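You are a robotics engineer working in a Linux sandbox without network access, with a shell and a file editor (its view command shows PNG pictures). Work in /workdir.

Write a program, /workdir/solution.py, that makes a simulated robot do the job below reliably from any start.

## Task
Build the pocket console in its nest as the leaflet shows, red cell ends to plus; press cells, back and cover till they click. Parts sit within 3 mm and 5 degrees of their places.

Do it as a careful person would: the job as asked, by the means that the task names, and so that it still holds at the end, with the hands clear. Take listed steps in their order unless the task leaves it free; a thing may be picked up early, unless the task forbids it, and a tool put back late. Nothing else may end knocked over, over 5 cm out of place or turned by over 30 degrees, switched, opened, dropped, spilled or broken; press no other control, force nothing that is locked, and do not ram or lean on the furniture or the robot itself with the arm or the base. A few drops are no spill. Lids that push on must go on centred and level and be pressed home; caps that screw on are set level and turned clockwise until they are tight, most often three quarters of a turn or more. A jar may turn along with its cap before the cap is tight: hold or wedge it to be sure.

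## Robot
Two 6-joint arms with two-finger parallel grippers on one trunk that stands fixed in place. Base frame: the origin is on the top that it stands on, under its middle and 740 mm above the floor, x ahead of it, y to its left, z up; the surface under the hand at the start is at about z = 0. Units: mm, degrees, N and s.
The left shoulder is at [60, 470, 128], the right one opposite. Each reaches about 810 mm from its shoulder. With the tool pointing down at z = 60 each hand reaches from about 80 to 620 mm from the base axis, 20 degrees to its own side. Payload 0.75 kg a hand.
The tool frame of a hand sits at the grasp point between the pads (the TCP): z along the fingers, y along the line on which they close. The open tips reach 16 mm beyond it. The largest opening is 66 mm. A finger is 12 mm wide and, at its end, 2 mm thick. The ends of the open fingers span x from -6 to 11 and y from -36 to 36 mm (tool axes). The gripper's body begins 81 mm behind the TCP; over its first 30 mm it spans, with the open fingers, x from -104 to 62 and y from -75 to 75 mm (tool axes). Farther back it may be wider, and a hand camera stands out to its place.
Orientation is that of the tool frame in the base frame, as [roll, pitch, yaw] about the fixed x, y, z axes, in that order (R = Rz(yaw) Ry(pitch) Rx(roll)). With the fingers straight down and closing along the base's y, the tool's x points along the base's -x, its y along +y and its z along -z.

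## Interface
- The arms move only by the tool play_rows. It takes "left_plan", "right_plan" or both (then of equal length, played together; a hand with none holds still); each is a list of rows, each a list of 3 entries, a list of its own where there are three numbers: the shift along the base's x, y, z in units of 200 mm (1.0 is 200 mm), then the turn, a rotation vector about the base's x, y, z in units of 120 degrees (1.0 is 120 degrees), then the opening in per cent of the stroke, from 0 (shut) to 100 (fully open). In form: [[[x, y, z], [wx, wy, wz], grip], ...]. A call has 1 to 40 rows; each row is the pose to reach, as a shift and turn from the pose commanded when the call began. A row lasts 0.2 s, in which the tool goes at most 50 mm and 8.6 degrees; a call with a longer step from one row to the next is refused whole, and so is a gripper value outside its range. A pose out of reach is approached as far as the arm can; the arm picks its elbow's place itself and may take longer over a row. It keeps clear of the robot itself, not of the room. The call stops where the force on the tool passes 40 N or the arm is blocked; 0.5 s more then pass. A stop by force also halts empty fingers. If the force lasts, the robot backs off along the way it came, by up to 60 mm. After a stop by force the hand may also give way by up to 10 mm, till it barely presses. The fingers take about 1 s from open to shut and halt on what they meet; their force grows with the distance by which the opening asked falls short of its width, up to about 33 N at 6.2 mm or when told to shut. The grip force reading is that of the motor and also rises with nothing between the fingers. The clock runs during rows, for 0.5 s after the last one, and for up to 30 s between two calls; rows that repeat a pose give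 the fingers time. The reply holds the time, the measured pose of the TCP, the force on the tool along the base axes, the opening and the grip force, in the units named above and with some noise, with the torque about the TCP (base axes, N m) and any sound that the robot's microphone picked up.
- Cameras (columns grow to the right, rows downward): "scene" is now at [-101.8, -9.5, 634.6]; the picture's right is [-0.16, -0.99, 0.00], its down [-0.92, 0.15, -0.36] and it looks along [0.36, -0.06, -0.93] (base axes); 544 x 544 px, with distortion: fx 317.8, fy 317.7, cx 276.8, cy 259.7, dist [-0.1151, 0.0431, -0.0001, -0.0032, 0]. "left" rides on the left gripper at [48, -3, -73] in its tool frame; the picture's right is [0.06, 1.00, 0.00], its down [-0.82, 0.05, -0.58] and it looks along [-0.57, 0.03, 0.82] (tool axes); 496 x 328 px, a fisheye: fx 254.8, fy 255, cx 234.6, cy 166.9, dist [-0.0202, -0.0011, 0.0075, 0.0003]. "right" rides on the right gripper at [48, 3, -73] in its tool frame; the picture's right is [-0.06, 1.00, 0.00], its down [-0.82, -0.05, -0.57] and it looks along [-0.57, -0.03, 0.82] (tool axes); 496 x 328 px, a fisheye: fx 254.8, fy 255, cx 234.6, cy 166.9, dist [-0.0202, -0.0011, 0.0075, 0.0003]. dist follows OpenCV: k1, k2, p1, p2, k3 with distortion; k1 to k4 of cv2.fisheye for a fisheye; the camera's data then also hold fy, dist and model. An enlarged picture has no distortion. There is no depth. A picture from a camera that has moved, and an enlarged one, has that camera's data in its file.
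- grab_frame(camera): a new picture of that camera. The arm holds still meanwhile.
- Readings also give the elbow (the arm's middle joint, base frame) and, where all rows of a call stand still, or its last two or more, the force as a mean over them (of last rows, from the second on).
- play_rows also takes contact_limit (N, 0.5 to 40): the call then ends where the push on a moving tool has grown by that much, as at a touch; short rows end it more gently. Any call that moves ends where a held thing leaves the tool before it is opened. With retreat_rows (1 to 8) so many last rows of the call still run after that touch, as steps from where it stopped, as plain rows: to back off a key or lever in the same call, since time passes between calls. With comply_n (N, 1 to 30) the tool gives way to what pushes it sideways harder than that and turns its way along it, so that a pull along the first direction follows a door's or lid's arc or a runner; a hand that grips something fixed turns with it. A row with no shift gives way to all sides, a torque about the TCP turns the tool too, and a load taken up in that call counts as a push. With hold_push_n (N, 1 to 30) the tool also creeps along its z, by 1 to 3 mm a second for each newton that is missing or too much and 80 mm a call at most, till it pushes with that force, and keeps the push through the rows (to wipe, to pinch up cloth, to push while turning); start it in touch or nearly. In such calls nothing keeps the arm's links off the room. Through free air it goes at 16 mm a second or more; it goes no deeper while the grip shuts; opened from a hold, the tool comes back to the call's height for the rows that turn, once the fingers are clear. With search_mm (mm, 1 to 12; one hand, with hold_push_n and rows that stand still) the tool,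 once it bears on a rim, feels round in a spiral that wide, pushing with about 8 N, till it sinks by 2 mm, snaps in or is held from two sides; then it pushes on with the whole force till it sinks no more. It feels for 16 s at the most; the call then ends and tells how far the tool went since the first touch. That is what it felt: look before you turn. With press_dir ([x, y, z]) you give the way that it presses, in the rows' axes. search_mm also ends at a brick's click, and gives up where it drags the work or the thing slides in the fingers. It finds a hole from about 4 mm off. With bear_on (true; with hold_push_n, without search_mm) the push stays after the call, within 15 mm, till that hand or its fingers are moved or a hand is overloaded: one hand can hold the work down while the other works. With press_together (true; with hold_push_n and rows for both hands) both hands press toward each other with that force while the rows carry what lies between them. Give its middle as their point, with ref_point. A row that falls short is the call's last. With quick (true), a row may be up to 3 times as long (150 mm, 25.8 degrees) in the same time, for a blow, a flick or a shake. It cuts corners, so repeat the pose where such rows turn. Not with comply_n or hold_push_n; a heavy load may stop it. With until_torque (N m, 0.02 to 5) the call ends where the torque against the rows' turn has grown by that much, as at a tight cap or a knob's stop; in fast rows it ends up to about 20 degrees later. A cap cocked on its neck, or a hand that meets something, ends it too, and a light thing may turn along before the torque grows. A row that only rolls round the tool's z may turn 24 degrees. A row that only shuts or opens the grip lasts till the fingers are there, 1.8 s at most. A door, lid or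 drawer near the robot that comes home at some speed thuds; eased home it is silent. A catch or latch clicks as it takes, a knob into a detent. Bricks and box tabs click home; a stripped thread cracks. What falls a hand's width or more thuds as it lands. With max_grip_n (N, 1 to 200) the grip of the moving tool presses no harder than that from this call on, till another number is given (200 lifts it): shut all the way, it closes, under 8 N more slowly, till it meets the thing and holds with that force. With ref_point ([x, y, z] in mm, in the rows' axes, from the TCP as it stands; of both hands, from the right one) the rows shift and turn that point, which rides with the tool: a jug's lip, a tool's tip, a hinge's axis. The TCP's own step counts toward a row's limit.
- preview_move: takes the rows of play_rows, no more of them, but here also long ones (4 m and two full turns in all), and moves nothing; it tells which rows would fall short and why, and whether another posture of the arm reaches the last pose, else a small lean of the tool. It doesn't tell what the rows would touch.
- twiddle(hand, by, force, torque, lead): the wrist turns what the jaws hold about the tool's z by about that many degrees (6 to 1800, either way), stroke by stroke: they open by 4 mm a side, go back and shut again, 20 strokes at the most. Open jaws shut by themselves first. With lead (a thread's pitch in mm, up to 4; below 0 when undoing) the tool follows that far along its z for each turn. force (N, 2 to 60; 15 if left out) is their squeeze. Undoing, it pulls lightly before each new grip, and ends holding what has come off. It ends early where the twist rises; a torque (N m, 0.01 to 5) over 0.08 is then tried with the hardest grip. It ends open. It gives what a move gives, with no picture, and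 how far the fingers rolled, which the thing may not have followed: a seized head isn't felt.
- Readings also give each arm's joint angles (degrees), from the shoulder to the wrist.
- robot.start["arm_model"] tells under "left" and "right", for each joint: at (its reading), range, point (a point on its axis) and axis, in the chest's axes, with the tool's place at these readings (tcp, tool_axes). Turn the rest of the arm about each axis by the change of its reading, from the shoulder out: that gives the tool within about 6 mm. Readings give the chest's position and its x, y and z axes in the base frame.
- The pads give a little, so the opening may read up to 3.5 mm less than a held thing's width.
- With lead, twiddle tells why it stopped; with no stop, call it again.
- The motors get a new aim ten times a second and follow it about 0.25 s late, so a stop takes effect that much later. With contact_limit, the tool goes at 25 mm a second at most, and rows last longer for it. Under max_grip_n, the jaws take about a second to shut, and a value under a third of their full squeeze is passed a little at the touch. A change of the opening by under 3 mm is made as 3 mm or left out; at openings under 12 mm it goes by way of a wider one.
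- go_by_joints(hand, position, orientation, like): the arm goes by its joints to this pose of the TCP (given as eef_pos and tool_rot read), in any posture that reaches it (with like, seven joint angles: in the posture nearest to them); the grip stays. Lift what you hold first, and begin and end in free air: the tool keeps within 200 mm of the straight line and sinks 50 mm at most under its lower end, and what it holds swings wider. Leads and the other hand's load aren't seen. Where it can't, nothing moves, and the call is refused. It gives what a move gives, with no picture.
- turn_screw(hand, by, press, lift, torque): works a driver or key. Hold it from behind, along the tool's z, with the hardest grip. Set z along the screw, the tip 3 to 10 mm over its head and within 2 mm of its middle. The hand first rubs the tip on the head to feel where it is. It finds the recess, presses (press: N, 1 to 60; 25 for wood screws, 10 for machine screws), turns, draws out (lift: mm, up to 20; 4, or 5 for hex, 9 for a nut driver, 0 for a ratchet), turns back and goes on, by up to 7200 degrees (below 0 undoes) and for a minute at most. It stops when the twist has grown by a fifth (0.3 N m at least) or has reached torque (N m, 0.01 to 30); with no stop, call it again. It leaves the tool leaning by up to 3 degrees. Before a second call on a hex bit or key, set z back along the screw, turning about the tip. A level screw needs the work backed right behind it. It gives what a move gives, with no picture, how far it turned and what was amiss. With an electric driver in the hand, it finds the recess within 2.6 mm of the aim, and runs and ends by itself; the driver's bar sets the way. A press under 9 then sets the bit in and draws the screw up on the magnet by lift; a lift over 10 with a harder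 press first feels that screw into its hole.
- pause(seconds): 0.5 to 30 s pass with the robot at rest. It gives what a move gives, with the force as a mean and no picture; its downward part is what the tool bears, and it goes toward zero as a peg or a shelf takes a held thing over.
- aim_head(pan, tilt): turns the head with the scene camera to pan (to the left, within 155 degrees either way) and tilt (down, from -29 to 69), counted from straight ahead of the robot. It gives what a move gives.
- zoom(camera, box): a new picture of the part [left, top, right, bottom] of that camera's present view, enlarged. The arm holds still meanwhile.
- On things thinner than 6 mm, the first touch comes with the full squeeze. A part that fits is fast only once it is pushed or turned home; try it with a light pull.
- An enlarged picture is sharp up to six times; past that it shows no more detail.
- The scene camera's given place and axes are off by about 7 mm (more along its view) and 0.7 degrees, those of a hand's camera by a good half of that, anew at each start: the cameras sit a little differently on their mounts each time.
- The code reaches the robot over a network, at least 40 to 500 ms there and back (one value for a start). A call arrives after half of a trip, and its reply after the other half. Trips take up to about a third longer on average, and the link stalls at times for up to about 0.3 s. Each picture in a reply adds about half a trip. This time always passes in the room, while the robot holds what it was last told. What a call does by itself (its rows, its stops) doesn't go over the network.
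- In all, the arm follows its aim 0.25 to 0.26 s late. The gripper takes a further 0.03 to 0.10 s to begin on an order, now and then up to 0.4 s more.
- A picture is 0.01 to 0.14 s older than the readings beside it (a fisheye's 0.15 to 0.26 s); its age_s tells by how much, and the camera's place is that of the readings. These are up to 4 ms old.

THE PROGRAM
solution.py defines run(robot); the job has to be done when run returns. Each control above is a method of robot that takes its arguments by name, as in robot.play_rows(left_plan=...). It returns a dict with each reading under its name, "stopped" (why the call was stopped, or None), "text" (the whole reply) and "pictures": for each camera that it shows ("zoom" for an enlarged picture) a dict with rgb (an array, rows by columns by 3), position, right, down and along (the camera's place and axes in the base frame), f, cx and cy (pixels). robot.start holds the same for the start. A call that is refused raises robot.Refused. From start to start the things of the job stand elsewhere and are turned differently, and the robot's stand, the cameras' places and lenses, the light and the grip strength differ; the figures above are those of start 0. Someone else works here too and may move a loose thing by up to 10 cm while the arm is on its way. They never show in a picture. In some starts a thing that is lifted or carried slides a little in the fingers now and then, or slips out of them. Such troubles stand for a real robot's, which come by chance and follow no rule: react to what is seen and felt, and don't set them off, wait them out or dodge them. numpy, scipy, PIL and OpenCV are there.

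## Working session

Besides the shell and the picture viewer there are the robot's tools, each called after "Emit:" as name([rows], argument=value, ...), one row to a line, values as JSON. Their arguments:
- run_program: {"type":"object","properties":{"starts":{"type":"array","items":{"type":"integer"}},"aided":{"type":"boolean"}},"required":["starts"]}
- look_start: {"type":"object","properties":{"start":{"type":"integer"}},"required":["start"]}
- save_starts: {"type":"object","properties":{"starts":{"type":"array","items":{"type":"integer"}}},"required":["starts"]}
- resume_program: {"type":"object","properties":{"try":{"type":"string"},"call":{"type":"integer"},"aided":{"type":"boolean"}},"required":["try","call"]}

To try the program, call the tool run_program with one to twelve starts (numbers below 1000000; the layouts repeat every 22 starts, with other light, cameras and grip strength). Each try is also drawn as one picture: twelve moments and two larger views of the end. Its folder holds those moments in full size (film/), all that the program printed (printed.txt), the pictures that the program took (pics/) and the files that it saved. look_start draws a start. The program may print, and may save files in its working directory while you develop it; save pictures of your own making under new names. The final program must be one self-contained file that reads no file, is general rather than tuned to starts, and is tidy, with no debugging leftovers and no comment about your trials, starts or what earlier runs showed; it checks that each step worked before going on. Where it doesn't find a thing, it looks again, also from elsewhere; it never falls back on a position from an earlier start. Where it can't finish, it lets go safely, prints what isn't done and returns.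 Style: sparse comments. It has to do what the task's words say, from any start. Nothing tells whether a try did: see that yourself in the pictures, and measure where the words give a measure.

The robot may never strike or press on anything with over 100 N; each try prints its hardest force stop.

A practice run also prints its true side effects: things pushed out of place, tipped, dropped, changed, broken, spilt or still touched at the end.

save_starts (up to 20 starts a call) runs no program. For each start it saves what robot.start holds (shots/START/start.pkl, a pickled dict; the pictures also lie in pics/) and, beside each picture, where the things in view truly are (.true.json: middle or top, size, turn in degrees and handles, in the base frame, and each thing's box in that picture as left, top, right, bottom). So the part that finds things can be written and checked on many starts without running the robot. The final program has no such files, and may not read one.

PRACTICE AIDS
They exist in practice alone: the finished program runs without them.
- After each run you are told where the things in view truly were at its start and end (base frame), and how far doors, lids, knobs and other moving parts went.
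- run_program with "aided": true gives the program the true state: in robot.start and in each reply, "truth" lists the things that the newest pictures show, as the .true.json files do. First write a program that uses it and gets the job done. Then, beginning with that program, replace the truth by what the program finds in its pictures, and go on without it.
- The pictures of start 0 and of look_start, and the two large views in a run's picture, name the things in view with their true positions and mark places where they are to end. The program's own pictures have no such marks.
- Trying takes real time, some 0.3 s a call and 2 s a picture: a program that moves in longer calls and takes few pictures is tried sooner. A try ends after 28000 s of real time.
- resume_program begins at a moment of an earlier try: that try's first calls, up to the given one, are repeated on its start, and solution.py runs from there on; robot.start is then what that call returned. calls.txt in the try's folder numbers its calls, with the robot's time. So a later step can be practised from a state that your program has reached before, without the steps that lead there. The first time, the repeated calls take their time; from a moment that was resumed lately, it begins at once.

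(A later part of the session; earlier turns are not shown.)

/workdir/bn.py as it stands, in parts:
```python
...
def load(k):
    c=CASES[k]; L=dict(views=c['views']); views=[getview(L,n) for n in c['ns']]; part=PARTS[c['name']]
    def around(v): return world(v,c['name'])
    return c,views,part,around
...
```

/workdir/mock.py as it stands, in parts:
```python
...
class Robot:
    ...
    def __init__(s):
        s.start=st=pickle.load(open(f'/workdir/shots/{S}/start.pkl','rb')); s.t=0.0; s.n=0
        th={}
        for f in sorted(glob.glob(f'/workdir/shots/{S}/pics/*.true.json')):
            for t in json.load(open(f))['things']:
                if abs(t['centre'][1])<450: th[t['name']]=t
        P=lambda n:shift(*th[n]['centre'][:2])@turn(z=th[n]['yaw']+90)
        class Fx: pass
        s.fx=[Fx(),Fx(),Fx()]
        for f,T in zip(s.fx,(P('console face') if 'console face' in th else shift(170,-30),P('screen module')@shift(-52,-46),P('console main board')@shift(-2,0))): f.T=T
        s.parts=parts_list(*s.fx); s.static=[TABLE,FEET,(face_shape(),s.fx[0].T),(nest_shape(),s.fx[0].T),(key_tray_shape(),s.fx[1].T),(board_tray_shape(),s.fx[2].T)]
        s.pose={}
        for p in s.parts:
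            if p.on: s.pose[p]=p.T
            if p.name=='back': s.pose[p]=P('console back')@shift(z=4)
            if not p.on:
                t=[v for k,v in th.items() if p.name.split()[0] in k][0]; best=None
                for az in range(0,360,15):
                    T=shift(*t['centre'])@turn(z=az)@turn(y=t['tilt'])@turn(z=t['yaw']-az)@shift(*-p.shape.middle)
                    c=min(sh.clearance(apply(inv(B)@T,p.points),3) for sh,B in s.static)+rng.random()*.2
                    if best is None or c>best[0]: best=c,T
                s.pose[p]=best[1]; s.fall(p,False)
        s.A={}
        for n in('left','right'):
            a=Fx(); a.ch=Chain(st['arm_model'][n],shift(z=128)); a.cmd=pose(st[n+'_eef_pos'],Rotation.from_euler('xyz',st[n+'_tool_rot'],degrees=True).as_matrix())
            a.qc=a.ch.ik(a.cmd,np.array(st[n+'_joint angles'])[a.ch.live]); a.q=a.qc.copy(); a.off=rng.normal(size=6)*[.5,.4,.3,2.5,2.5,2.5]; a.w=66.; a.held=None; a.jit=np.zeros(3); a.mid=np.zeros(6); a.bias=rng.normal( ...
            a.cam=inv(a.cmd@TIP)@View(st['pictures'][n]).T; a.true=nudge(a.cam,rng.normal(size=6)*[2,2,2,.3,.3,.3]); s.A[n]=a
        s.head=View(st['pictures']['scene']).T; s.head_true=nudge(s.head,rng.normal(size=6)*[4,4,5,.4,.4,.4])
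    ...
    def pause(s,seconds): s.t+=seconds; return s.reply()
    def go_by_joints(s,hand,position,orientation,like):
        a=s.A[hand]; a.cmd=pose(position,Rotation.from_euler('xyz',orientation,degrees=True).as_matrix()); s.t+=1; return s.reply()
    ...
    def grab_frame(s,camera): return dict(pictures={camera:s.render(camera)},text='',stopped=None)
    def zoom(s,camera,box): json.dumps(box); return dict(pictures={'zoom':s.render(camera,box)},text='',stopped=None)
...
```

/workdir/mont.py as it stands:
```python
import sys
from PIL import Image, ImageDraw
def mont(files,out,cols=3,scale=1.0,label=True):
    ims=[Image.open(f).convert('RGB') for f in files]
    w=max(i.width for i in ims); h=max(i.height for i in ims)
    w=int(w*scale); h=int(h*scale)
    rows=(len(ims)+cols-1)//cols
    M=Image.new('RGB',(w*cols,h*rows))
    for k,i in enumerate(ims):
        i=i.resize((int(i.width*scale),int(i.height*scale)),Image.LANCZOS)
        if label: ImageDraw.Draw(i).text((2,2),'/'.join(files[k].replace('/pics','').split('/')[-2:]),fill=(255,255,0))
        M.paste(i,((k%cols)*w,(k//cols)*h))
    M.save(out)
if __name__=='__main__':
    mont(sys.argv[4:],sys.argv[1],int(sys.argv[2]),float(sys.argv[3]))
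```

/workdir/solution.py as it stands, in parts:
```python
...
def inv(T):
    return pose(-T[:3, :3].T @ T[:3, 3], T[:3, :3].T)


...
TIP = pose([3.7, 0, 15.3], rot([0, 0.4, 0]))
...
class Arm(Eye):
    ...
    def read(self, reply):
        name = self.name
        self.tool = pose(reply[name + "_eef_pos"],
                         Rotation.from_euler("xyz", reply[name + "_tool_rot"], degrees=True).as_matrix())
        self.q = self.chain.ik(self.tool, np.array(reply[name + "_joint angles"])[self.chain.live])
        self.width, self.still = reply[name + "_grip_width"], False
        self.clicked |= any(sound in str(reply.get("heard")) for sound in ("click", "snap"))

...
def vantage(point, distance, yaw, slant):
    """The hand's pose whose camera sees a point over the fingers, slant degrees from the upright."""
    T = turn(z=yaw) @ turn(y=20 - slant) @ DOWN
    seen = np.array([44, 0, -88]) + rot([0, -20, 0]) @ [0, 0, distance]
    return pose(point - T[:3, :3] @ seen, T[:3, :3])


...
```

```bash
cd /workdir && cat src/h_parts.py
```

```text
# ---------------------------------------------------------------- finding and measuring parts

class Finder(Bench):
    def arm_for(self, part, point):
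        own, other = (self.left, self.right) if part.tray is self.boards else (self.right, self.left)
        return own if np.linalg.norm((point - own.base)[:2]) < 595 else other

    def glance(self, arm, point):
        """Checks the hand against the fixture next to a point; tells whether that was made out."""
        fixture = self.nearest(point)
        found = fit([arm.picture()], fixture.shape, fixture.T, self.around(fixture), 2.0, (2, 2, 1.5, 1, 1, 1),
                    centre=apply(inv(fixture.T), point))
        seen = found.score > GOOD - 0.1 and found.count > 40
        if seen:
            self.calibration.observe(arm, fixture, found)
        return seen

    def colours(self, view, part, middle, half, pitch):
        """A view laid out round a point, and how much each spot in it looks like the part."""
        sheet = Sheet(view, self.around(part)(view) + self.clutter(), middle, (half, half), pitch)
        yaws = [0] if part.axis == 2 or part.turns == 4 else np.arange(0, 360 / part.turns, 10)
        return sheet, sheet.merit([(part.shape, shift(*-part.shape.middle))], yaws)[0]

    def spots(self, view, part, middle, half, pitch, count):
        sheet, merit = self.colours(view, part, middle, half, pitch)
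        return [(merit[k], sheet.points[k]) for k in sheet.peaks(merit, part.shape.size + 3, count) if merit[k] > 0.1]

    def candidates(self, part, last):
        """Places where a part may be: near its last, as the head sees the bench, and as the hands do."""
        if last is not None:
            yield last
        origin, seen = part.tray.T[:3, 3] if last is None else last, []
        fixtures = sorted(self.fixtures, key=lambda fixture: np.linalg.norm(fixture.T[:3, 3] - origin))
        self.look_round()
        for fixture in fixtures:
            middle = fixture.T[:3, 3] + [0, 0, 20 if fixture is self.face else 10]
            seen += self.spots(self.head.picture(middle, 185), part, middle, 180, 1.2, 3)
        reach = 130 if last is None else 40
        seen.sort(key=lambda spot: 0.003 * max(0.0, np.linalg.norm(spot[1] - origin) - reach) - spot[0])
        yield from [point for _, point in seen[:5]]
        for fixture, (x, y) in product(fixtures, ((0, 0), (-60, -60), (60, -60), (60, 60), (-60, 60))):
            middle = fixture.T[:3, 3] + [x, y, 10]
            arm = self.arm_for(part, middle)
            with suppress(NoWay):
                self.take_turn(arm)
                self.view_from(arm, middle, 220, YAWS + (180 if x < 0 else 0), 20)
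                yield from [point for _, point in self.spots(arm.picture(), part, middle, 110, 1.0, 1)]

    def study(self, part, point):
        """Looks at a place from several sides, and takes note of the part if it is there."""
        arm, size = self.arm_for(part, point), part.shape.size
        self.take_turn(arm)
        arm.set_opening(66)
        relief = Relief(self.bodies(part), point, part)
        places, chance = relief.places(point)
        views, yaws, votes = [], [], 0
        for slant in (15, 50, 50):
            order = sorted(YAWS - 70 * part.sought,
                           key=lambda yaw: -min([100] + [abs(wrap(yaw - other)) for other in yaws[1:]]))
            yaws.append(self.view_from(arm, point, 100 + 2 * size, order, slant))
            self.glance(arm, point)
            half = 2 * size + (14 if views else 30)
            views.append(arm.picture(point, half))
            sheet, merit = self.colours(views[-1], part, point, half, size / 14)
            votes = votes + sheet.behind(np.maximum(merit, 0), places) * chance
            point = places[votes.argmax()]
            if votes.max() < 0.04:
                return False
        found = recognise(views, relief, point, self.around(part))
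        T = found.T
        sunk = self.clearance(apply(T, part.points), [(self.face.shape, self.face.T)]) < -1.5
        if found.score < GOOD - 0.04 or found.count < 80 or sunk:
            return False
        if part.axis == 1:
            T = part.like(T, turn(z=np.degrees(np.arctan2(-T[0, 1], T[1, 1]))))
        part.put(self.nearest(point), self.settled(part, T))
        part.known = True
        return True

    def settled(self, part, T):
        """The pose set right on the ground, if it is nearly so."""
        middle = apply(T, part.shape.middle)
        flat = shift(*middle) @ pose(R=between(T[:3, 2], [0, 0, 1.0])) @ shift(*-middle) @ T
        height = flat[2, 3] - self.level(middle, part)
        return shift(z=-height) @ flat if lean(T) < 3.5 and abs(height) < 0.8 else T

    def locate(self, part):
        last, empty = part.middle if self.ground(part) is not None else None, []
        part.on = None
        for point in self.candidates(part, last):
            if all(np.linalg.norm((point - other)[:2]) > 12 for other in empty):
                with suppress(Trouble):
                    if self.study(part, point):
                        return
                    empty.append(point)
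        part.sought += 1
        raise Trouble(f"the {part.name} was not found")

    def close_up(self, arm, part):
        return arm.picture(part.middle, part.shape.size + 9) if part.shape.size < 50 else arm.picture()

    def measure(self, view, part, spread, prior=None, axes=np.eye(3)):
        """The pose of a part that is about where it is thought to be; None if it is not made out there."""
        def refine(T):
            return fit([view], part.shape, T, around, 1.5, spread, part.T if prior is None else prior, axes)

        around = self.around(part)
        best = refine(part.T)
        if best.score < GOOD + 0.12:
            shifted = slide(view, part.shape, part.T, around(view), 5.0, (-6, 0, 6))[0]
            best = max(best, refine(shifted), key=lambda f: f.score)
        if part.pitch:
            best = max([best] + [refine(best.T @ turn(z=spin)) for spin in (-16, -8, 8, 16)], key=lambda f: f.evidence)
        return part.like(best.T, part.T) if best.score > GOOD - 0.1 and best.count > 15 else None
```

```bash
cd /workdir && P=runs/033_start187/pics; python mont.py v/b187.png 4 0.75 $P/1369_zoom.png $P/1374_zoom.png $P/1396_zoom.png $P/1400_left.png $P/1401_zoom.png $P/1441_zoom.png $P/1494_zoom.png $P/1499_zoom.png; P=runs/033_start176/pics; python mont.py v/b176.png 4 0.75 $P/1614_zoom.png $P/1619_zoom.png $P/1641_zoom.png $P/1645_left.png $P/1646_zoom.png $P/1689_zoom.png $P/1742_zoom.png $P/1747_zoom.png; python -c "
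from PIL import Image
print(Image.open('v/b187.png').size)"; cat src/e_models.py
```

```text
(1488, 744)


# ---------------------------------------------------------------- the kit
# Frames: x away from the robot, y to its left, z up, each part as it lies in the finished console.

MAT, TAN, PURPLE, STEEL, IVORY = (120, 165, 148), (205, 192, 168), (140, 95, 195), (170, 174, 184), (215, 212, 202)
ORANGE, TEAL, RED, GREEN = (225, 120, 52), (30, 140, 145), (205, 55, 55), (35, 115, 62)
WHITE, GREY, SLATE, DARK, BLACK = (215, 217, 222), (160, 163, 170), (92, 96, 110), (62, 62, 68), (46, 46, 50)
SIGNS = (-1, 1)
FLOOR, WALL = 22.0, 31.75


def face_shape():
    cuts = [slab(0, 0, 33.2, 44.2, 19.9, FLOOR),
            disc(9, 42, 5.55, 19, FLOOR + 0.02), disc(1, 57, 5.55, 19, FLOOR + 0.02),
            slab(-3, -50, 21.9, 7.9, 19, FLOOR), slab(-3, -50, 7.9, 21.9, 19, FLOOR)]
    solids = [slab(0, 0, 58, 144, 20, FLOOR, PURPLE, holes=cuts),
              slab(0, 0, 33.2, 44.2, 19.1, 19.2, (160, 168, 162), traced=False),
              block(-29, -27.15, -72, 72, FLOOR, WALL, PURPLE), block(27.15, 29, -40.5, 40.5, FLOOR, WALL, PURPLE),
              disc(-16, 47, 10.2, FLOOR, 24.45, PURPLE, holes=[disc(-16, 47, 9.33, FLOOR, 24.45)])]
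    solids += [disc(x, y, 7.37, FLOOR - 0.03, FLOOR + 0.04, paint, holes=[disc(x, y, 5.55, 20, 23, traced=False)])
               for x, y, paint in ((9, 42, (55, 165, 175)), (1, 57, ORANGE))]
    solids += [slab(-20.5 + 3 * i, 47, 1.2, 11.1, FLOOR - 0.03, FLOOR + 0.04, DARK) for i in range(4)]
    for x, y in ((19.5, 30), (-19.1, -32)):
        solids += [disc(x, y, 2.9, FLOOR, 32, PURPLE), disc(x, y, 1.5, 32, 35.2, PURPLE),
                   disc(x, y, 1.5, 35.2, 36.9, PURPLE, r1=0.45)]
    for b in SIGNS:
        solids += [block(-27.15, 29, b * 70.15, b * 72, FLOOR, WALL, PURPLE),
                   block(27.15, 29, b * 63.5, b * 70.15, FLOOR, WALL, PURPLE),
                   block(21.8, 23, b * 42, b * 62, FLOOR, 25.5, PURPLE),
                   disc(17, b * 66, 2.15, FLOOR, 32, PURPLE), disc(-21, b * 65.7, 2.15, FLOOR, 32, PURPLE)]
        for a in SIGNS:
            solids += [block(a * 20.5, a * 21.7, b * 19.1, b * 25.5, FLOOR, 25.7, PURPLE),
                       block(a * 15, a * 20.5, b * 25.5, b * 26.7, FLOOR, 25.7, PURPLE),
                       block(a * 25.2, a * 26.9, b * 20, b * 28, FLOOR, 34.4, PURPLE),
                       block(a * 12, a * 20, b * 68.2, b * 69.9, FLOOR, 34.4, PURPLE)]
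    return Shape(solids)


def nest_shape():
    clamps = [clamp for s in SIGNS for clamp in (block(s * 30.2, s * 37, -25.9, 25.9, 14.5, 24.3, IVORY),
                                                 block(-19.9, 19.9, s * 73, s * 80, 14.5, 24.3, IVORY))]
    return Shape([slab(0, 0, 94.1, 182.3, 0, 14.5, STEEL)] + clamps)


def tray_shape(x, y, stands):
    solids = [slab(0, 0, 2 * x, 2 * y, 0, 4, TAN), block(x - 2.65, x, -39, 39, 9.9, 30, traced=False)]
    for s in SIGNS:
        solids += [block(s * x, s * (x - 2.65), -y, y, 4, 9.9, TAN),
                   block(2.65 - x, x - 2.65, s * y, s * (y - 2.65), 4, 9.9, TAN)]
    return Shape(solids + stands)


def key_tray_shape():
    stands = [(54, -14, 21.7, 21.7), (-2, 56, 15.7, 15.7), (-2, 18, 10.6, 10.6), (-2, -14.4, 10.6, 10.6),
              (-50.6, 34, 9.8, 21.9), (-50.6, -30, 9.8, 21.9), (54, -60, 18, 18), (-2, -58, 10, 25.8)]
    return tray_shape(89.8, 94.8, [slab(*stand, 4, 10, TAN) for stand in stands]
                      + [slab(52, 46, 32, 42, 4, 10, TAN, traced=False)])


def board_tray_shape():
    cradles = [slab(x, y, 16, 5, 4, 12, TAN, traced=False) for x in (-56, -88) for y in (-61, -31)]
    return tray_shape(124.7, 94.8, cradles)


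def speaker_shape():
    return Shape([disc(0, 0, 8.25, 0, 0.75, r1=9), disc(0, 0, 9, 0.75, 4),
                  disc(0, 0, 9, 4, 4.7, r1=6), disc(0, 0, 6, 4.7, 8),
                  disc(0, 0, 5.9, 8, 8.02, WHITE, traced=False), disc(0, 0, 4.52, 8.02, 8.05, DARK),
                  disc(0, 0, 8.2, -0.02, 0, WHITE, traced=False), disc(0, 0, 7.75, -0.02, -0.05, DARK)])


def screen_shape():
    return Shape([slab(0, 0, 39.5, 49.5, 0.1, 7.15, (120, 115, 108)),
                  slab(0, 0, 39.5, 49.5, 7.1, 7.2, WHITE, traced=False),
                  block(-19.75, -8.8, -13.1, 13.1, 7.2, 7.28, (220, 140, 70))])


def round_key_shape(paint):
    return Shape([disc(0, 0, 4, 0, 0.9, paint, r1=4.84), disc(0, 0, 4.84, 0.9, 5.3, paint),
                  disc(0, 0, 6.3, 5.3, 11, paint, holes=[disc(0, 0, 4.35, 8.25, 11)])])


def cross_key_shape():
    return Shape([slab(0, 0, 20.2, 6.26, 0.35, 5.02, DARK), slab(0, 0, 6.26, 20.2, 0.35, 5.02, DARK),
                  disc(0, 0, 12.47, 5.02, 11.02, DARK, holes=[disc(0, 0, 9.56, 8, 11.02)]),
                  disc(0, 0, 3, 0, 0.35, DARK, traced=False)])


def shoulder_key_shape():
    return Shape([block(-1.2, 3.9, -10.6, 10.6, 0, 9.4, GREY), block(-3.85, -1.2, -12.9, 12.9, 0, 9.4, GREY)])


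def oval_pad_shape():
    a = np.linspace(0, np.pi, 17)
    end = np.c_[7.35 * np.cos(a), 7.35 * np.sin(a) + 8.45]
    solids = [prism(np.vstack([end, -end]), 3.2, 6.25, WHITE)]
    for y in (-8.5, 8.5):
        solids += [disc(0, y, 2.16, 6.25, 6.45, DARK), disc(0, y, 3.5, 0, 3.2, WHITE, traced=False)]
    return Shape(solids)


def round_pad_shape():
    dots = [disc(x, y, 2.16, 6.3, 6.5, DARK) for x, y in ((7.5, 0), (0, 7.5), (-7.5, 0), (0, -7.5))]
    return Shape([disc(0, 0, 12.57, 3.5, 5.7, WHITE), disc(0, 0, 12.57, 5.7, 6.3, WHITE, r1=11.97),
                  disc(0, 0, 8.5, 0, 3.5, WHITE, traced=False)] + dots)


def board_shape():
    solids = [slab(0, 0, 48, 134, 0, 1.55, GREEN, holes=[disc(19.5, 30, 2, -1, 1.55), disc(-19.1, -32, 2, -1, 1.55)]),
              slab(4, -48, 14, 14, 1.55, 3.05, BLACK), slab(-4, 44, 15.9, 7.7, 1.55, 3.55, BLACK),
              slab(-18.9, -48, 8.1, 9.3, 1.55, 5.2)] + [disc(x, 58, 3.15, 1.55, 8.1, (25, 35, 70)) for x in (-2, 10)]
    for x in (-13, 13):
        solids += [slab(x, 0, 11, 45.2, 1.55, 2.3, BLACK), block(x - 6.55, x + 6.55, -24.75, -22.55, 9.8, 10.7, RED)]
        for b in SIGNS:
            solids.append(block(x - 6.5, x + 6.5, b * 22.6, b * 24.7, 1.55, 10.6, BLACK))
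            solids += [block(x + a * 5.6, x + a * 7.1, b * 13, b * 19, 1.55, 7.6, BLACK) for a in SIGNS]
    return Shape(solids)


def cell_shape():
    pieces = [disc(0, 0, 5.08, -21.3, -10.2, RED), disc(0, 0, 5.08, -10.2, 21.65, (66, 68, 80)),
              disc(0, 0, 5.08, 21.65, 22.1, WHITE, r1=4.6, traced=False), disc(0, 0, 1.8, -22.2, -21.3, traced=False)]
    return Shape([piece.moved(turn(x=-90)) for piece in pieces])


def back_shape():
    cuts = [slab(0, 0, 43, 52, 14.7, 16.6), slab(0, 0, 54.3, 140.3, -1, 14.8, traced=False)]
    return Shape([slab(0, 0, 57.8, 143.8, 0, 16.6, PURPLE, holes=cuts)])


def cover_shape():
    return Shape([slab(0, 0, 46.4, 56.2, 3.5, 7, SLATE), slab(0, 0, 42, 51, 0, 3.5, SLATE, traced=False)])


@lru_cache(maxsize=None)
def jaws(width):
    """Both fingers in the hand's frame, whose origin lies between their ends."""
    solids = []
    for s in SIGNS:
        def cut(x0, x1, y0, y1):
            return [(x, s * (width / 2 + y)) for x, y in ((x0, y0), (x1, y0), (x1, y1), (x0, y1))]
        waist = cut(-19.3, 13.1, 3.95, 19.5)
        solids += [prism(waist, -40, 0, BLACK, cut(-5.04, 5.04, -0.13, 1.45)),
                   prism(cut(-27, 18, 6.2, 24), -62, -40, BLACK, waist, traced=False),
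                   prism(cut(10, 27, 6, 24), -68, -54, BLACK, cut(10, 25, 5.5, 23), traced=False)]
    shape = Shape(solids)
    outer = shape.edges[:, :2, 2].max(1) > -39
    shape.edges, shape.hollow = shape.edges[outer], shape.hollow[outer]
    return shape


def skin(solid, pitch, part=1.0):
    """Points all over a solid's sides, from its high end over the given part of its length."""
    length, points = np.linalg.norm(solid.high - solid.low, axis=1).max() * part, []
    for s in np.linspace(0, part, 2 + int(length / pitch)):
        ring = solid.high + s * (solid.low - solid.high)
        for a, b in zip(ring, np.roll(ring, -1, 0)):
            points.append(np.linspace(a, b, 1 + int(np.linalg.norm(b - a) / pitch), endpoint=False))
    return np.vstack(points)


@lru_cache(maxsize=None)
def hand_points(width):
    """The fingers, with the strips that their ends sweep on the way in, and the bulk behind them."""
    fingers = jaws(width).solids
    swept = [block(-5, 5, s * width / 2, s * (width / 2 + 0.1), -12, 0) for s in SIGNS]
    bulk = [block(-108, 58, -75, 75, -127, -96), block(-40, 40, -40, 40, -230, -127),
            slab(0, 0, 42, 42, -25, 0).moved(shift(44, 0, -88) @ turn(y=-35))]
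    return (np.vstack([skin(f, 1.3, 0.3) for f in fingers[::3]] + [skin(s, 2.0) for s in swept]
                      + [skin(f, 5.0) for f in fingers]), np.vstack([skin(b, 18.0) for b in bulk]))


TABLE = Shape([block(-400, 900, -900, 900, -30, 0, MAT, traced=False)]), np.eye(4)
FEET = Shape([prism(circle(60, y, r, 8), z0, z1, traced=False) for y in (-470, 470)
              for r, z0, z1 in ((105, 0, 12.5), (65, 12.5, 80))] + [disc(0, 0, 48, 0, 40, traced=False)]), np.eye(4)
POST = Shape([disc(0, 0, 34, 40, 600)]), np.eye(4)
CLUTTER = Shape([prism(rectangle(148, 430, -310, 350), 0, 270, top=rectangle(220, 430, -310, 350)),
                 prism(rectangle(60, 215, -610, -398), 0, 100, top=rectangle(85, 190, -580, -425)),
                 block(50, 190, 450, 590, 0, 45)])  # room for the leaflet and the heaps of cloth, from the nest
```

View /workdir/v/b187.png

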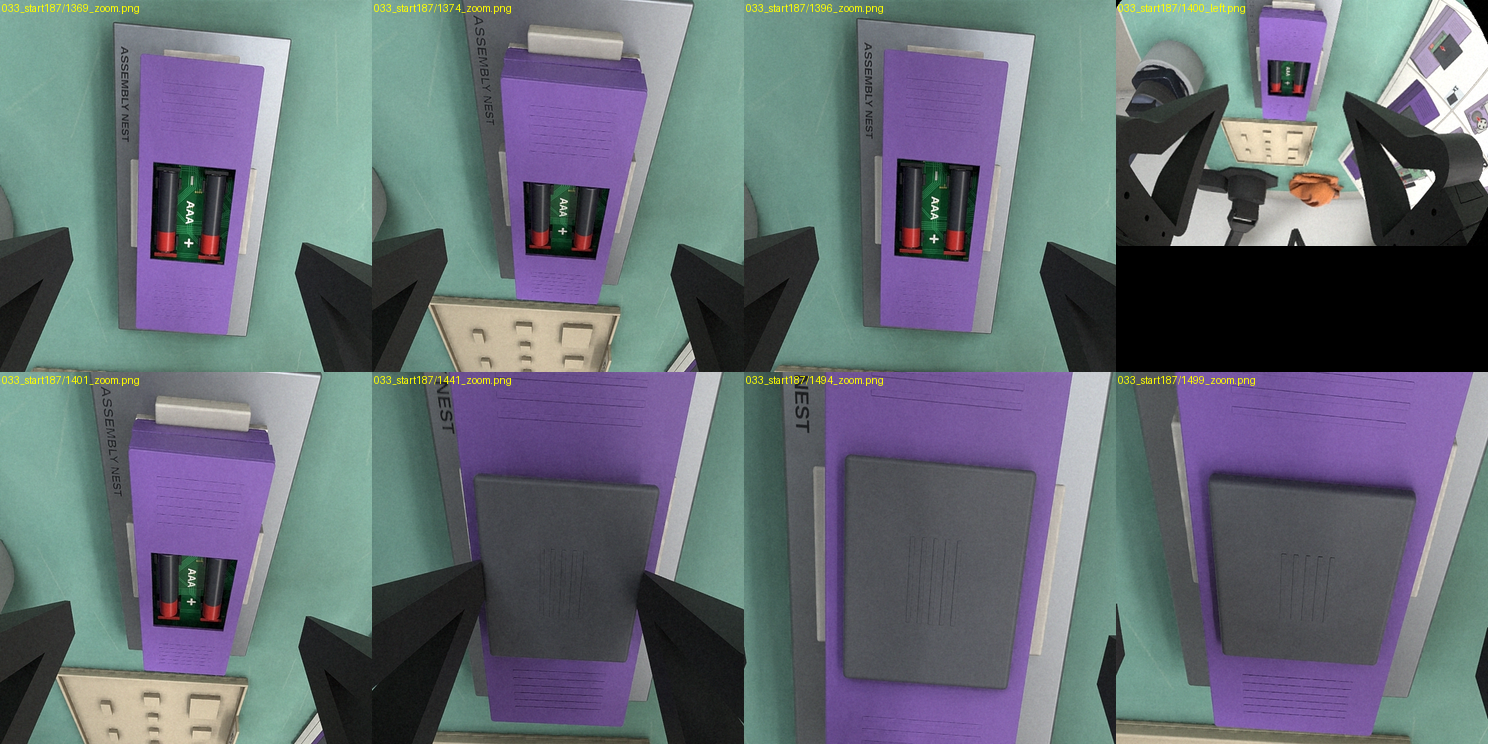

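View /workdir/v/b176.png

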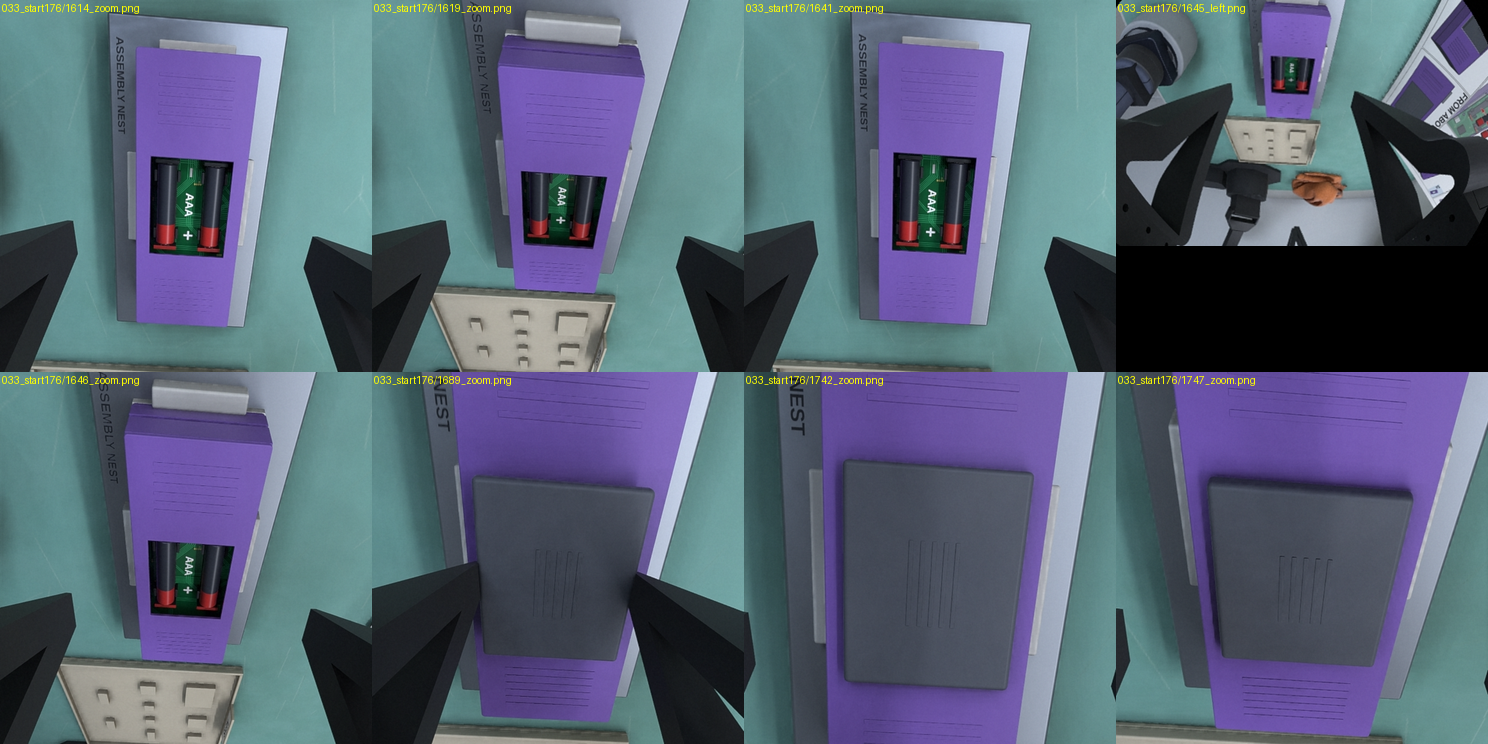

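```bash
cd /workdir && cat src/g_bench.py
```

```text
# ---------------------------------------------------------------- the things on the bench

class Fixture:
    """A tray, or the face in its nest; the calibration keeps its place."""

    def __init__(self, name, calibration, shape, under=None):
        self.name, self.calibration, self.shape, self.under = name, calibration, shape, under

    @staticmethod
    def posed(place):
        return shift(*place[:3]) @ turn(z=place[3])

    @property
    def T(self):
        return self.posed(self.calibration.of(self))


class Part:
    """A loose part; it is on a fixture, another part or a hand, or on nothing while its place is unknown.

    It goes from its home on a tray to its seat on a base, and meets that seat's rim at the entry height.
    turns is the order of its symmetry about z, and axis the one that it is round about, if any.
    pitch is the hand's lean at which its camera sees enough of the part.
    drop is the last bit that it slides in by itself, and proud how high it may stand till it is pressed home.
    """

    def __init__(self, name, shape, tray, home, base, seat, entry, grips, presses=(), turns=1, axis=None, pitch=0,
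                 squeeze=24.0, drop=0.0, proud=0.0):
        self.name, self.shape, self.tray, self.base, self.seat, self.entry = name, shape, tray, base, seat, entry
        self.grips, self.presses, self.turns, self.axis = grips, presses, turns, axis
        self.pitch, self.squeeze, self.drop, self.proud = pitch, squeeze, drop, proud
        self.on, self.local = (None, None) if home is None else (tray, shift(*home))
        self.home, self.known, self.sought, self.pressed, self.misses = self.local, home is not None, 0, 0, []
        self.points = np.vstack([skin(solid, max(1.2, shape.size / 25)) for solid in shape.solids])

    @property
    def T(self):
        return self.on.T @ self.local

    @property
    def middle(self):
        return apply(self.T, self.shape.middle)

    def put(self, on, T):
        self.on, self.local = on, inv(on.T) @ T

    def like(self, T, other):
        """Of the poses that look the same as T, the one turned most like the other."""
        if self.axis is not None:
            return pose(T[:3, 3], between(other[:3, self.axis], T[:3, self.axis]) @ other[:3, :3])
        return max((T @ turn(z=360 * k / self.turns) for k in range(self.turns)),
                   key=lambda same: np.trace(same[:3, :3].T @ other[:3, :3]))


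class Grip:
    """Jaws closing to a width on a band at a height, their ends reaching past it by the bite; or from end to end."""

    def __init__(self, width, height, bite=0.0, sides=range(0, 360, 15), endwise=False, x=0.0, y=0.0):
        self.width, self.bite, self.sides, self.endwise, self.centre = width, bite, sides, endwise, (x, y, height)

    def hand(self, side, pitch=0.0):
        tip = turn(x=np.sign(pitch) * 90) if self.endwise else turn(y=pitch)
        return shift(*self.centre) @ turn(z=side) @ tip @ shift(z=-self.bite) @ DOWN

    def pitches(self):
        sizes = np.array([90] if self.endwise else [0, 10, 20, 26, 32, 38, 45, 60, 75, 90, 105, 120, 135, 142, 150])
        return np.unique([sizes, -sizes])


def parts_list(face, keys, boards):
    """The parts in the leaflet's order."""
    across_x, across_y = (-90, 90), (0, 180)
    key_grips = [Grip(12.6, 8.5, 1.6), Grip(12.6, 9.6, 1.4), Grip(12.6, 6.6, 1.2), Grip(11, 5.5, 1.5, endwise=True)]
    board = Part("board", board_shape(), boards, (2, 0, 14.4), face, shift(z=33.3), 3.9,
                 [Grip(49.4, 7, 1.5, across_y, x=x) for x in (13, -13)])
    back = Part("back", back_shape(), boards, (76, 0, 4), face, shift(z=WALL), 3,
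                [Grip(57.8, 10, 2, across_x, y=y) for y in (0, 53, -53)],
                [Grip(49, 16.6, 0, across_x), Grip(40, 16.6, 0, across_x, y=45), Grip(40, 16.6, 0, across_x, y=-45)],
                turns=2, proud=2.5)
    return [
        Part("speaker", speaker_shape(), keys, None, face, shift(-16, 47, FLOOR), 2.6,
             [Grip(12, 6.7, 1.3), Grip(18, 2.4, 1.3), Grip(8.1, 4, 1.5, endwise=True)], axis=2),
        Part("screen", screen_shape(), keys, (52, 46, 10), face, shift(z=FLOOR), 3.8,
             [Grip(49.5, 4.2, 1.7, across_y), Grip(39.5, 4.2, 1.7, across_x)]),
        *[Part(name, round_key_shape(paint), keys, None, face, shift(x, y, 16.8), 5.3, key_grips, axis=2, drop=2)
          for name, paint, x, y in (("teal key", TEAL, 9, 42), ("orange key", ORANGE, 1, 57))],
        Part("cross key", cross_key_shape(), keys, None, face, shift(-3, -50, 16.95), 5.2,
             [Grip(25, 9.4, 1.5), Grip(25, 8.2, 1.6), Grip(11, 5.5, 1.5, endwise=True)], turns=4, pitch=-20, drop=1),
        *[Part(name, shoulder_key_shape(), keys, (-50.5, home, 10), face, shift(27.55, seat, FLOOR), 9.9,
               [Grip(7.75, 6.5, 1.7, across_x), Grip(21.2, 4.7, 0.5, across_y, x=3),
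                Grip(25.8, 4.7, 1.2, across_y, x=-2.5)])
          for name, home, seat in (("left shoulder key", 34, 52), ("right shoulder key", -30, -52))],
        Part("oval pad", oval_pad_shape(), keys, (-2, -58, 10), face, shift(5, 49.5, 25.3) @ turn(z=28.07), 2.6,
             [Grip(14.7, 4.9, 1.4, across_x)], turns=2, squeeze=10),
        Part("round pad", round_pad_shape(), keys, (54, -60, 10), face, shift(-3, -50, 24.9), 2.8,
             [Grip(25.1, 5, 1.1)], turns=4, squeeze=10),
        board,
        *[Part(name, cell_shape(), boards, (home, -46, 14.2), board, shift(seat, 0, 7.3), 8.5,
               [Grip(10, 0, 2.0, across_x)], [Grip(14, 5, 0, across_y)], axis=1, proud=4.5)
          for name, home, seat in (("far cell", -56, 13), ("near cell", -88, -13))],
        back,
        Part("cover", cover_shape(), boards, (-72, 46, 11.6), back, shift(z=13.7), 3.1,
             [Grip(46.4, 5.7, 1.3, across_x), Grip(56.2, 5.7, 1.3, across_y)],
             [Grip(20, 7, 0, across_x)], turns=2, proud=2)]


GOOD = 0.62
YAWS = np.array([0, 30, -30, 60, -60, 90, -90, 120, -120, 150, -150, 180])


def vantage(point, distance, yaw, slant):
    """The hand's pose whose camera sees a point over the fingers, slant degrees from the upright."""
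    T = turn(z=yaw) @ turn(y=20 - slant) @ DOWN
    seen = np.array([44, 0, -88]) + rot([0, -20, 0]) @ [0, 0, distance]
    return pose(point - T[:3, :3] @ seen, T[:3, :3])


class Bench:
    """What stands where, and how to get a hand there and look at it."""

    def __init__(self, robot):
        self.robot, self.calibration = robot, Calibration()
        self.head = Head(robot, self.calibration)
        self.face = Fixture("face", self.calibration, face_shape(), nest_shape())
        self.keys = Fixture("key tray", self.calibration, key_tray_shape())
        self.boards = Fixture("board tray", self.calibration, board_tray_shape())
        self.left = Arm(robot, "left", self.calibration, self.boards)
        self.right = self.busy = Arm(robot, "right", self.calibration, self.keys)
        self.fixtures, self.parts = [], parts_list(self.face, self.keys, self.boards)

    def bodies(self, *without):
        known = [part for part in self.parts if self.ground(part) is not None]
        return ([TABLE, FEET] + [(fixture.under, fixture.T) for fixture in self.fixtures if fixture.under]
                + [(thing.shape, thing.T) for thing in self.fixtures + known if thing not in without])

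    def clutter(self):
        return [POST, (CLUTTER, shift(*self.face.T[:3, 3]))] if self.face in self.fixtures else [POST]

    def ground(self, thing):
        """The fixture or hand that a thing rests on in the end."""
        while isinstance(thing, Part):
            thing = thing.on
        return thing if isinstance(thing, Arm) or thing in self.fixtures else None

    def nearest(self, point):
        return min(self.fixtures, key=lambda f: (f.under or f.shape).clearance(apply(inv(f.T), [point]), 400))

    def level(self, point, *without):
        """The height of what lies under a point."""
        return 200 - cast(self.bodies(*without), np.r_[point[:2], 200], np.array([[0, 0, -1.0]]))[0][0]

    def clearance(self, points, bodies, within=4.0):
        return min(shape.clearance(apply(inv(T), points), within) for shape, T in bodies)

    def room_for(self, hand, width, bodies):
        """The gap that the fingers keep; the hand's bulk must keep 8 mm more."""
        fingers, bulk = hand_points(width)
        return min(self.clearance(apply(hand, fingers), bodies),
                   self.clearance(apply(hand, bulk), bodies + self.clutter(), 12) - 8)

    # ---- moving

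    def skyline(self, arm, poses):
        """The height of the tallest thing along a way."""
        line = np.vstack([np.linspace(A[:2, 3], B[:2, 3], 20) for A, B in zip(poses, poses[1:])])
        reach, tops = 45 + (arm.load.shape.size if arm.load else 0), [13.0]
        for shape, P in self.bodies(arm.load)[2:]:
            near = cdist(apply(P, shape.middles)[:, :2], line).min(1) < shape.radii + reach
            tops += [apply(P, np.r_[s.low, s.high])[:, 2].max() for s, n in zip(shape.solids, near) if n]
        return max(tops)

    def way(self, arm, T, *onward):
        """Joint readings that lead to a pose low over whatever stands between, if one can go on from there."""
        load = [apply(arm.load.local, arm.load.points)] if arm.load else []
        points = np.vstack([*hand_points(round(arm.width)), *load])
        bend, aisle = shift(45) @ blend(arm.T, T, 0.5), [shift(215 - P[0, 3]) @ P for P in (arm.T, T)]
        for floor, via in [*product((0, 70, 110, 160), ([], [bend], aisle[:1], aisle)), (110, [arm.stand_by])]:
            stops = [arm.T, *via, T]
            top = self.skyline(arm, stops)
            rises = [max(top + 8 - apply(P, points)[:, 2].min(), floor - P[2, 3]) for P in stops]
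            stops = [arm.above(P, rise) if rise > 1 else P for P, rise in zip(stops, rises)]
            with suppress(NoWay):
                path = arm.route(stops[int(rises[0] <= 1):] + [T] * int(rises[-1] > 1))
                hands = [arm.posed(q=q) for q in [arm.q] + path]
                aloft = [P for P in hands if min(np.linalg.norm(np.delete(gap(P, end), 2)) for end in (arm.T, T)) > 12]
                rooms = [self.room_for(P, round(arm.width), [TABLE, FEET]) for P in hands]
                if (all(apply(P, points)[:, 2].min() > top + 4 for P in aloft)
                        and min(rooms) > min(rooms[0], rooms[-1], 2) - 1
                        and arm.can_follow(path + arm.route(onward, path[-1]))):
                    return path
        return None

    def travel(self, arm, T):
        path = self.way(arm, T)
        if path is None:
            raise NoWay(f"the {arm.name} hand has no way to {np.round(T[:3, 3])}")
        arm.follow(path)
        if arm.lost:
            arm.regain()

    def park(self, arm):
        if np.linalg.norm(gap(arm.T, arm.stand_by)) > 30:
            self.travel(arm, arm.stand_by)

    def take_turn(self, arm):
        self.park(self.left if arm is self.right else self.right)
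        self.busy = arm
        if not arm.calibrated:
            self.calibrate(arm)

    def view_from(self, arm, point, distance, yaws, slant):
        """Goes to the first of the vantages that is free and in easy reach, and tells its yaw."""
        bodies = self.bodies(arm.load)
        for further, steeper in ((0, 0), (30, 0), (60, 0), (0, 20), (30, 20), (30, 35), (100, 0), (60, 35)):
            for yaw in yaws:
                T = vantage(point, distance + further, yaw, min(slant + steeper, 65))
                q = arm.solve(T)
                if q is not None and arm.leeway(q) > 8 and self.room_for(T, round(arm.width), bodies) > 3.9:
                    with suppress(NoWay):
                        self.travel(arm, T)
                        return yaw
        raise NoWay(f"the {arm.name} hand has no view of {np.round(point)}")

    # ---- fixtures

    def around(self, *without):
        bodies = self.bodies(*without)
        return lambda view: bodies + view.own

    def hunt(self, view, fixture, reach):
        """Fits a fixture that may be well off its expected place."""
        others, shape, best = self.around(fixture)(view), fixture.shape, Fit(fixture.T)
        sight, wide = unit(view.T[:3, 3] - fixture.T[:3, 3]), (20, 20, 20, 5, 5, 5)
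        for depth in (0, 8, -8, 16, -16):
            T = slide(view, shape, shift(*depth * sight) @ fixture.T, others, reach, (-6, -3, 0, 3, 6))[0]
            for span in (6, 3):
                moved = [(s, T @ inv(fixture.T) @ P) for s, P in others[2:-len(view.own) or None]]
                found = fit([view], shape, T, moved + view.own + [(TABLE[0], T)], span, wide)
                T = found.T
            best = max(best, found, key=lambda f: f.score * min(1, f.count / 60))
        return best

    def survey(self, eye, fixture, views=None, centre=None):
        """Measures a fixture, and with it the eye's own errors; tells whether it was made out."""
        views = views or [eye.picture()]
        doubt, found = self.calibration.doubt(eye, fixture), Fit(fixture.T)
        if doubt < 2:
            found = fit(views, fixture.shape, fixture.T, self.around(fixture), 1.5, (2, 2, 1.5, 1, 1, 1), centre=centre)
        if found.score < GOOD + 0.08:
            found = max(found, self.hunt(views[0], fixture, np.clip(3 * doubt, 10, 40)), key=lambda f: f.score)
        if found.score < GOOD or found.count < 40:
            return False
        if np.linalg.norm(gap(found.T, fixture.T)[:2]) > 2.5 + 4 * doubt:
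            self.calibration.enter(fixture, self.calibration.of(fixture), [20, 20, 0.3, 10])
        self.calibration.observe(eye, fixture, found)
        return True

    def overview(self, fixture):
        return self.head.picture(fixture.T[:3, 3] + [0, 0, 10], 1.15 * fixture.shape.size + 25)

    def find_fixture(self, fixture):
        """Searches the head's picture for a fixture; tells whether it was found."""
        if fixture in self.fixtures:
            self.fixtures.remove(fixture)
        group = [(shape, np.eye(4)) for shape in (fixture.shape, fixture.under) if shape]
        group += [(part.shape, part.local) for part in self.parts if part.on is fixture]
        sheet = Sheet(self.head.picture(), self.bodies(), np.array([160, 0, 10.0]), (180, 430), 3.0)
        self.fixtures.append(fixture)
        merit, yaw = sheet.merit(group, np.arange(-60, 61, 4))
        for spot in sheet.peaks(merit, fixture.shape.size, 3):
            self.calibration.enter(fixture, [*sheet.points[spot][:2], 0, yaw[spot]], [12, 12, 0.7, 3])
            if self.survey(self.head, fixture, [self.overview(fixture)]):
                return True
        return False

    def look_round(self):
        """Lets the head check that the fixtures stand where they are thought to."""
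        self.park(self.left)
        self.park(self.right)
        for fixture in list(self.fixtures):
            place = self.calibration.of(fixture).copy()
            if not (self.survey(self.head, fixture, [self.overview(fixture)]) or self.find_fixture(fixture)):
                self.calibration.enter(fixture, place, [1.5, 1.5, 0.3, 1])  # something lies on it

    def calibrate(self, arm):
        inward = -np.sign(arm.base[1])
        self.park(arm)
        arm.find_fingers()
        for fixture, distance, yaw, slant in ((arm.tray, 220, 0, 20), (arm.tray, 190, 90 * inward, 40),
                                              (self.face, 180, 90 * inward, 15), (self.face, 170, 0, 30)):
            for attempt in range(3):
                self.view_from(arm, fixture.T[:3, 3], distance + 25 * attempt, yaw + YAWS, slant)
                if self.survey(arm, fixture):
                    break
                if attempt:
                    self.look_round()
            else:
                raise Trouble(f"the {arm.name} hand could not measure the {fixture.name}")
        arm.calibrated = True
```

```bash
cd /workdir && cp solution.py snap/final_f3.py && cat > exp/peek.py <<'EOF'


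def run(robot):
    y0 = 20 if any(t.get('name') == 'assembly nest' and t['middle'][1] > 0 for t in robot.grab_frame(camera='scene').get('truth', [])) else -30
    seen = {}
    def note(r):
        for t in r.get('truth', []):
            seen[(t['name'], round(t['middle'][1] / 20))] = t
    for yaw, slant, pt in ((90, 70, (170, y0 - 72, 35)), (20, 65, (150, y0 - 20, 35))):
        T = vantage(np.array(pt, float), 190, yaw, slant) @ inv(TIP)
        try:
            r = robot.go_by_joints(hand='right', position=(T[:3, 3] + [0, 0, 15]).tolist(), orientation=Rotation.from_matrix(T[:3, :3]).as_euler('xyz', True).tolist())
        except robot.Refused as e:
            print('refused', str(e)[:100]); continue
        robot.pause(seconds=1)
        note(robot.grab_frame(camera='right'))
        note(robot.zoom(camera='right', box=[130, 10, 340, 220]))
    for k, t in seen.items():
        if abs(t['middle'][0] - 170) < 50 and abs(t['middle'][1] - y0) < 90:
            print({a: b for a, b in t.items() if a != 'box'})
EOF
cat src/*.py exp/peek.py > solution.py; python -c "
import json,glob
f=sorted(glob.glob('shots/0/pics/*.true.json')+glob.glob('shots/0/*.true.json'))[0]; d=json.load(open(f)); print(f, str(d)[:900])"
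```

```text
shots/0/pics/000_left.true.json {'time_s': 0.0, 'things': [{'name': 'screen module', 'centre': [192.0, -219.0, 14.0], 'size': [50.0, 40.0, 7.0], 'yaw': -90.0, 'tilt': 0, 'foot_top_z': [10.0, 17.0], 'box': [38, -26, 94, 23]}, {'name': 'small speaker', 'centre': [95.0, -337.0, 8.0], 'size': [18.0, 18.0, 8.0], 'yaw': 138.0, 'tilt': 0, 'foot_top_z': [4.0, 12.0], 'box': [-5, -51, 18, -26]}, {'name': 'cross keycap', 'centre': [139.0, -371.0, 8.0], 'size': [25.0, 25.0, 11.0], 'yaw': -45.0, 'tilt': 15, 'foot_top_z': [-2.0, 18.0], 'box': [-18, -21, 7, 11]}, {'name': 'round orange keycap', 'centre': [59.0, -238.0, 10.0], 'size': [13.0, 13.0, 11.0], 'yaw': 62.0, 'tilt': 6, 'foot_top_z': [4.0, 16.0]}, {'name': 'round teal keycap', 'centre': [86.0, -182.0, 10.0], 'size': [13.0, 13.0, 11.0], 'yaw': -112.0, 'tilt': 0, 'foot_top_z': [4.0, 15.0], 'box': [78, -93, 101, -74]}, {'name': 'shoulder keycap', 'centre': [90.0, -231.0, 15.0], '
```

```bash
cd /workdir && python - <<'EOF'
s=open('exp/peek.py').read()
s=s.replace("['middle']","['centre']").replace("r.get('truth', [])","things(r)").replace("robot.grab_frame(camera='scene').get('truth', [])","things(robot.grab_frame(camera='scene'))")
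s="\n\ndef things(r):\n    t = r.get('truth') or []\n    t = t.get('things', []) if isinstance(t, dict) else t\n    return [e for e in t if 'centre' in e]\n"+s
open('exp/peek.py','w').write(s)
EOF
cat src/*.py exp/peek.py > solution.py; python -c "import ast;ast.parse(open('solution.py').read())"; grep -n "truth" exp/*.py | head
```

```text
exp/e11.py:11:            for t in robot.start['truth']+robot.grab_frame(camera='scene').get('truth',[]): tr[t['name']]=t
exp/e5.py:4:    for t in robot.start['truth']: TR.setdefault(t['name'],[]).append(np.array(t['centre']))
exp/log.py:27:    LOG.append(dict(kind='read',arm=self.name,t=reply['time'],q=self.q.copy(),T=self.T if self in self.calibration.slots else None,cmd=getattr(self,'command',None),w=self.width,opening=getattr(self,'opening',66),f=reply[self.name+'_ft_force'],ff=reply[self.name+'_finger_force'],stopped=reply.get('stopped'),truth=reply.get('truth'),
exp/log.py:28:       extra={k:v for k,v in reply.items() if not k.startswith(('stops','left','right','chest','head','pictures','text','truth','time','stopped','arm_model'))}))
exp/peek.py:4:    t = r.get('truth') or []
```

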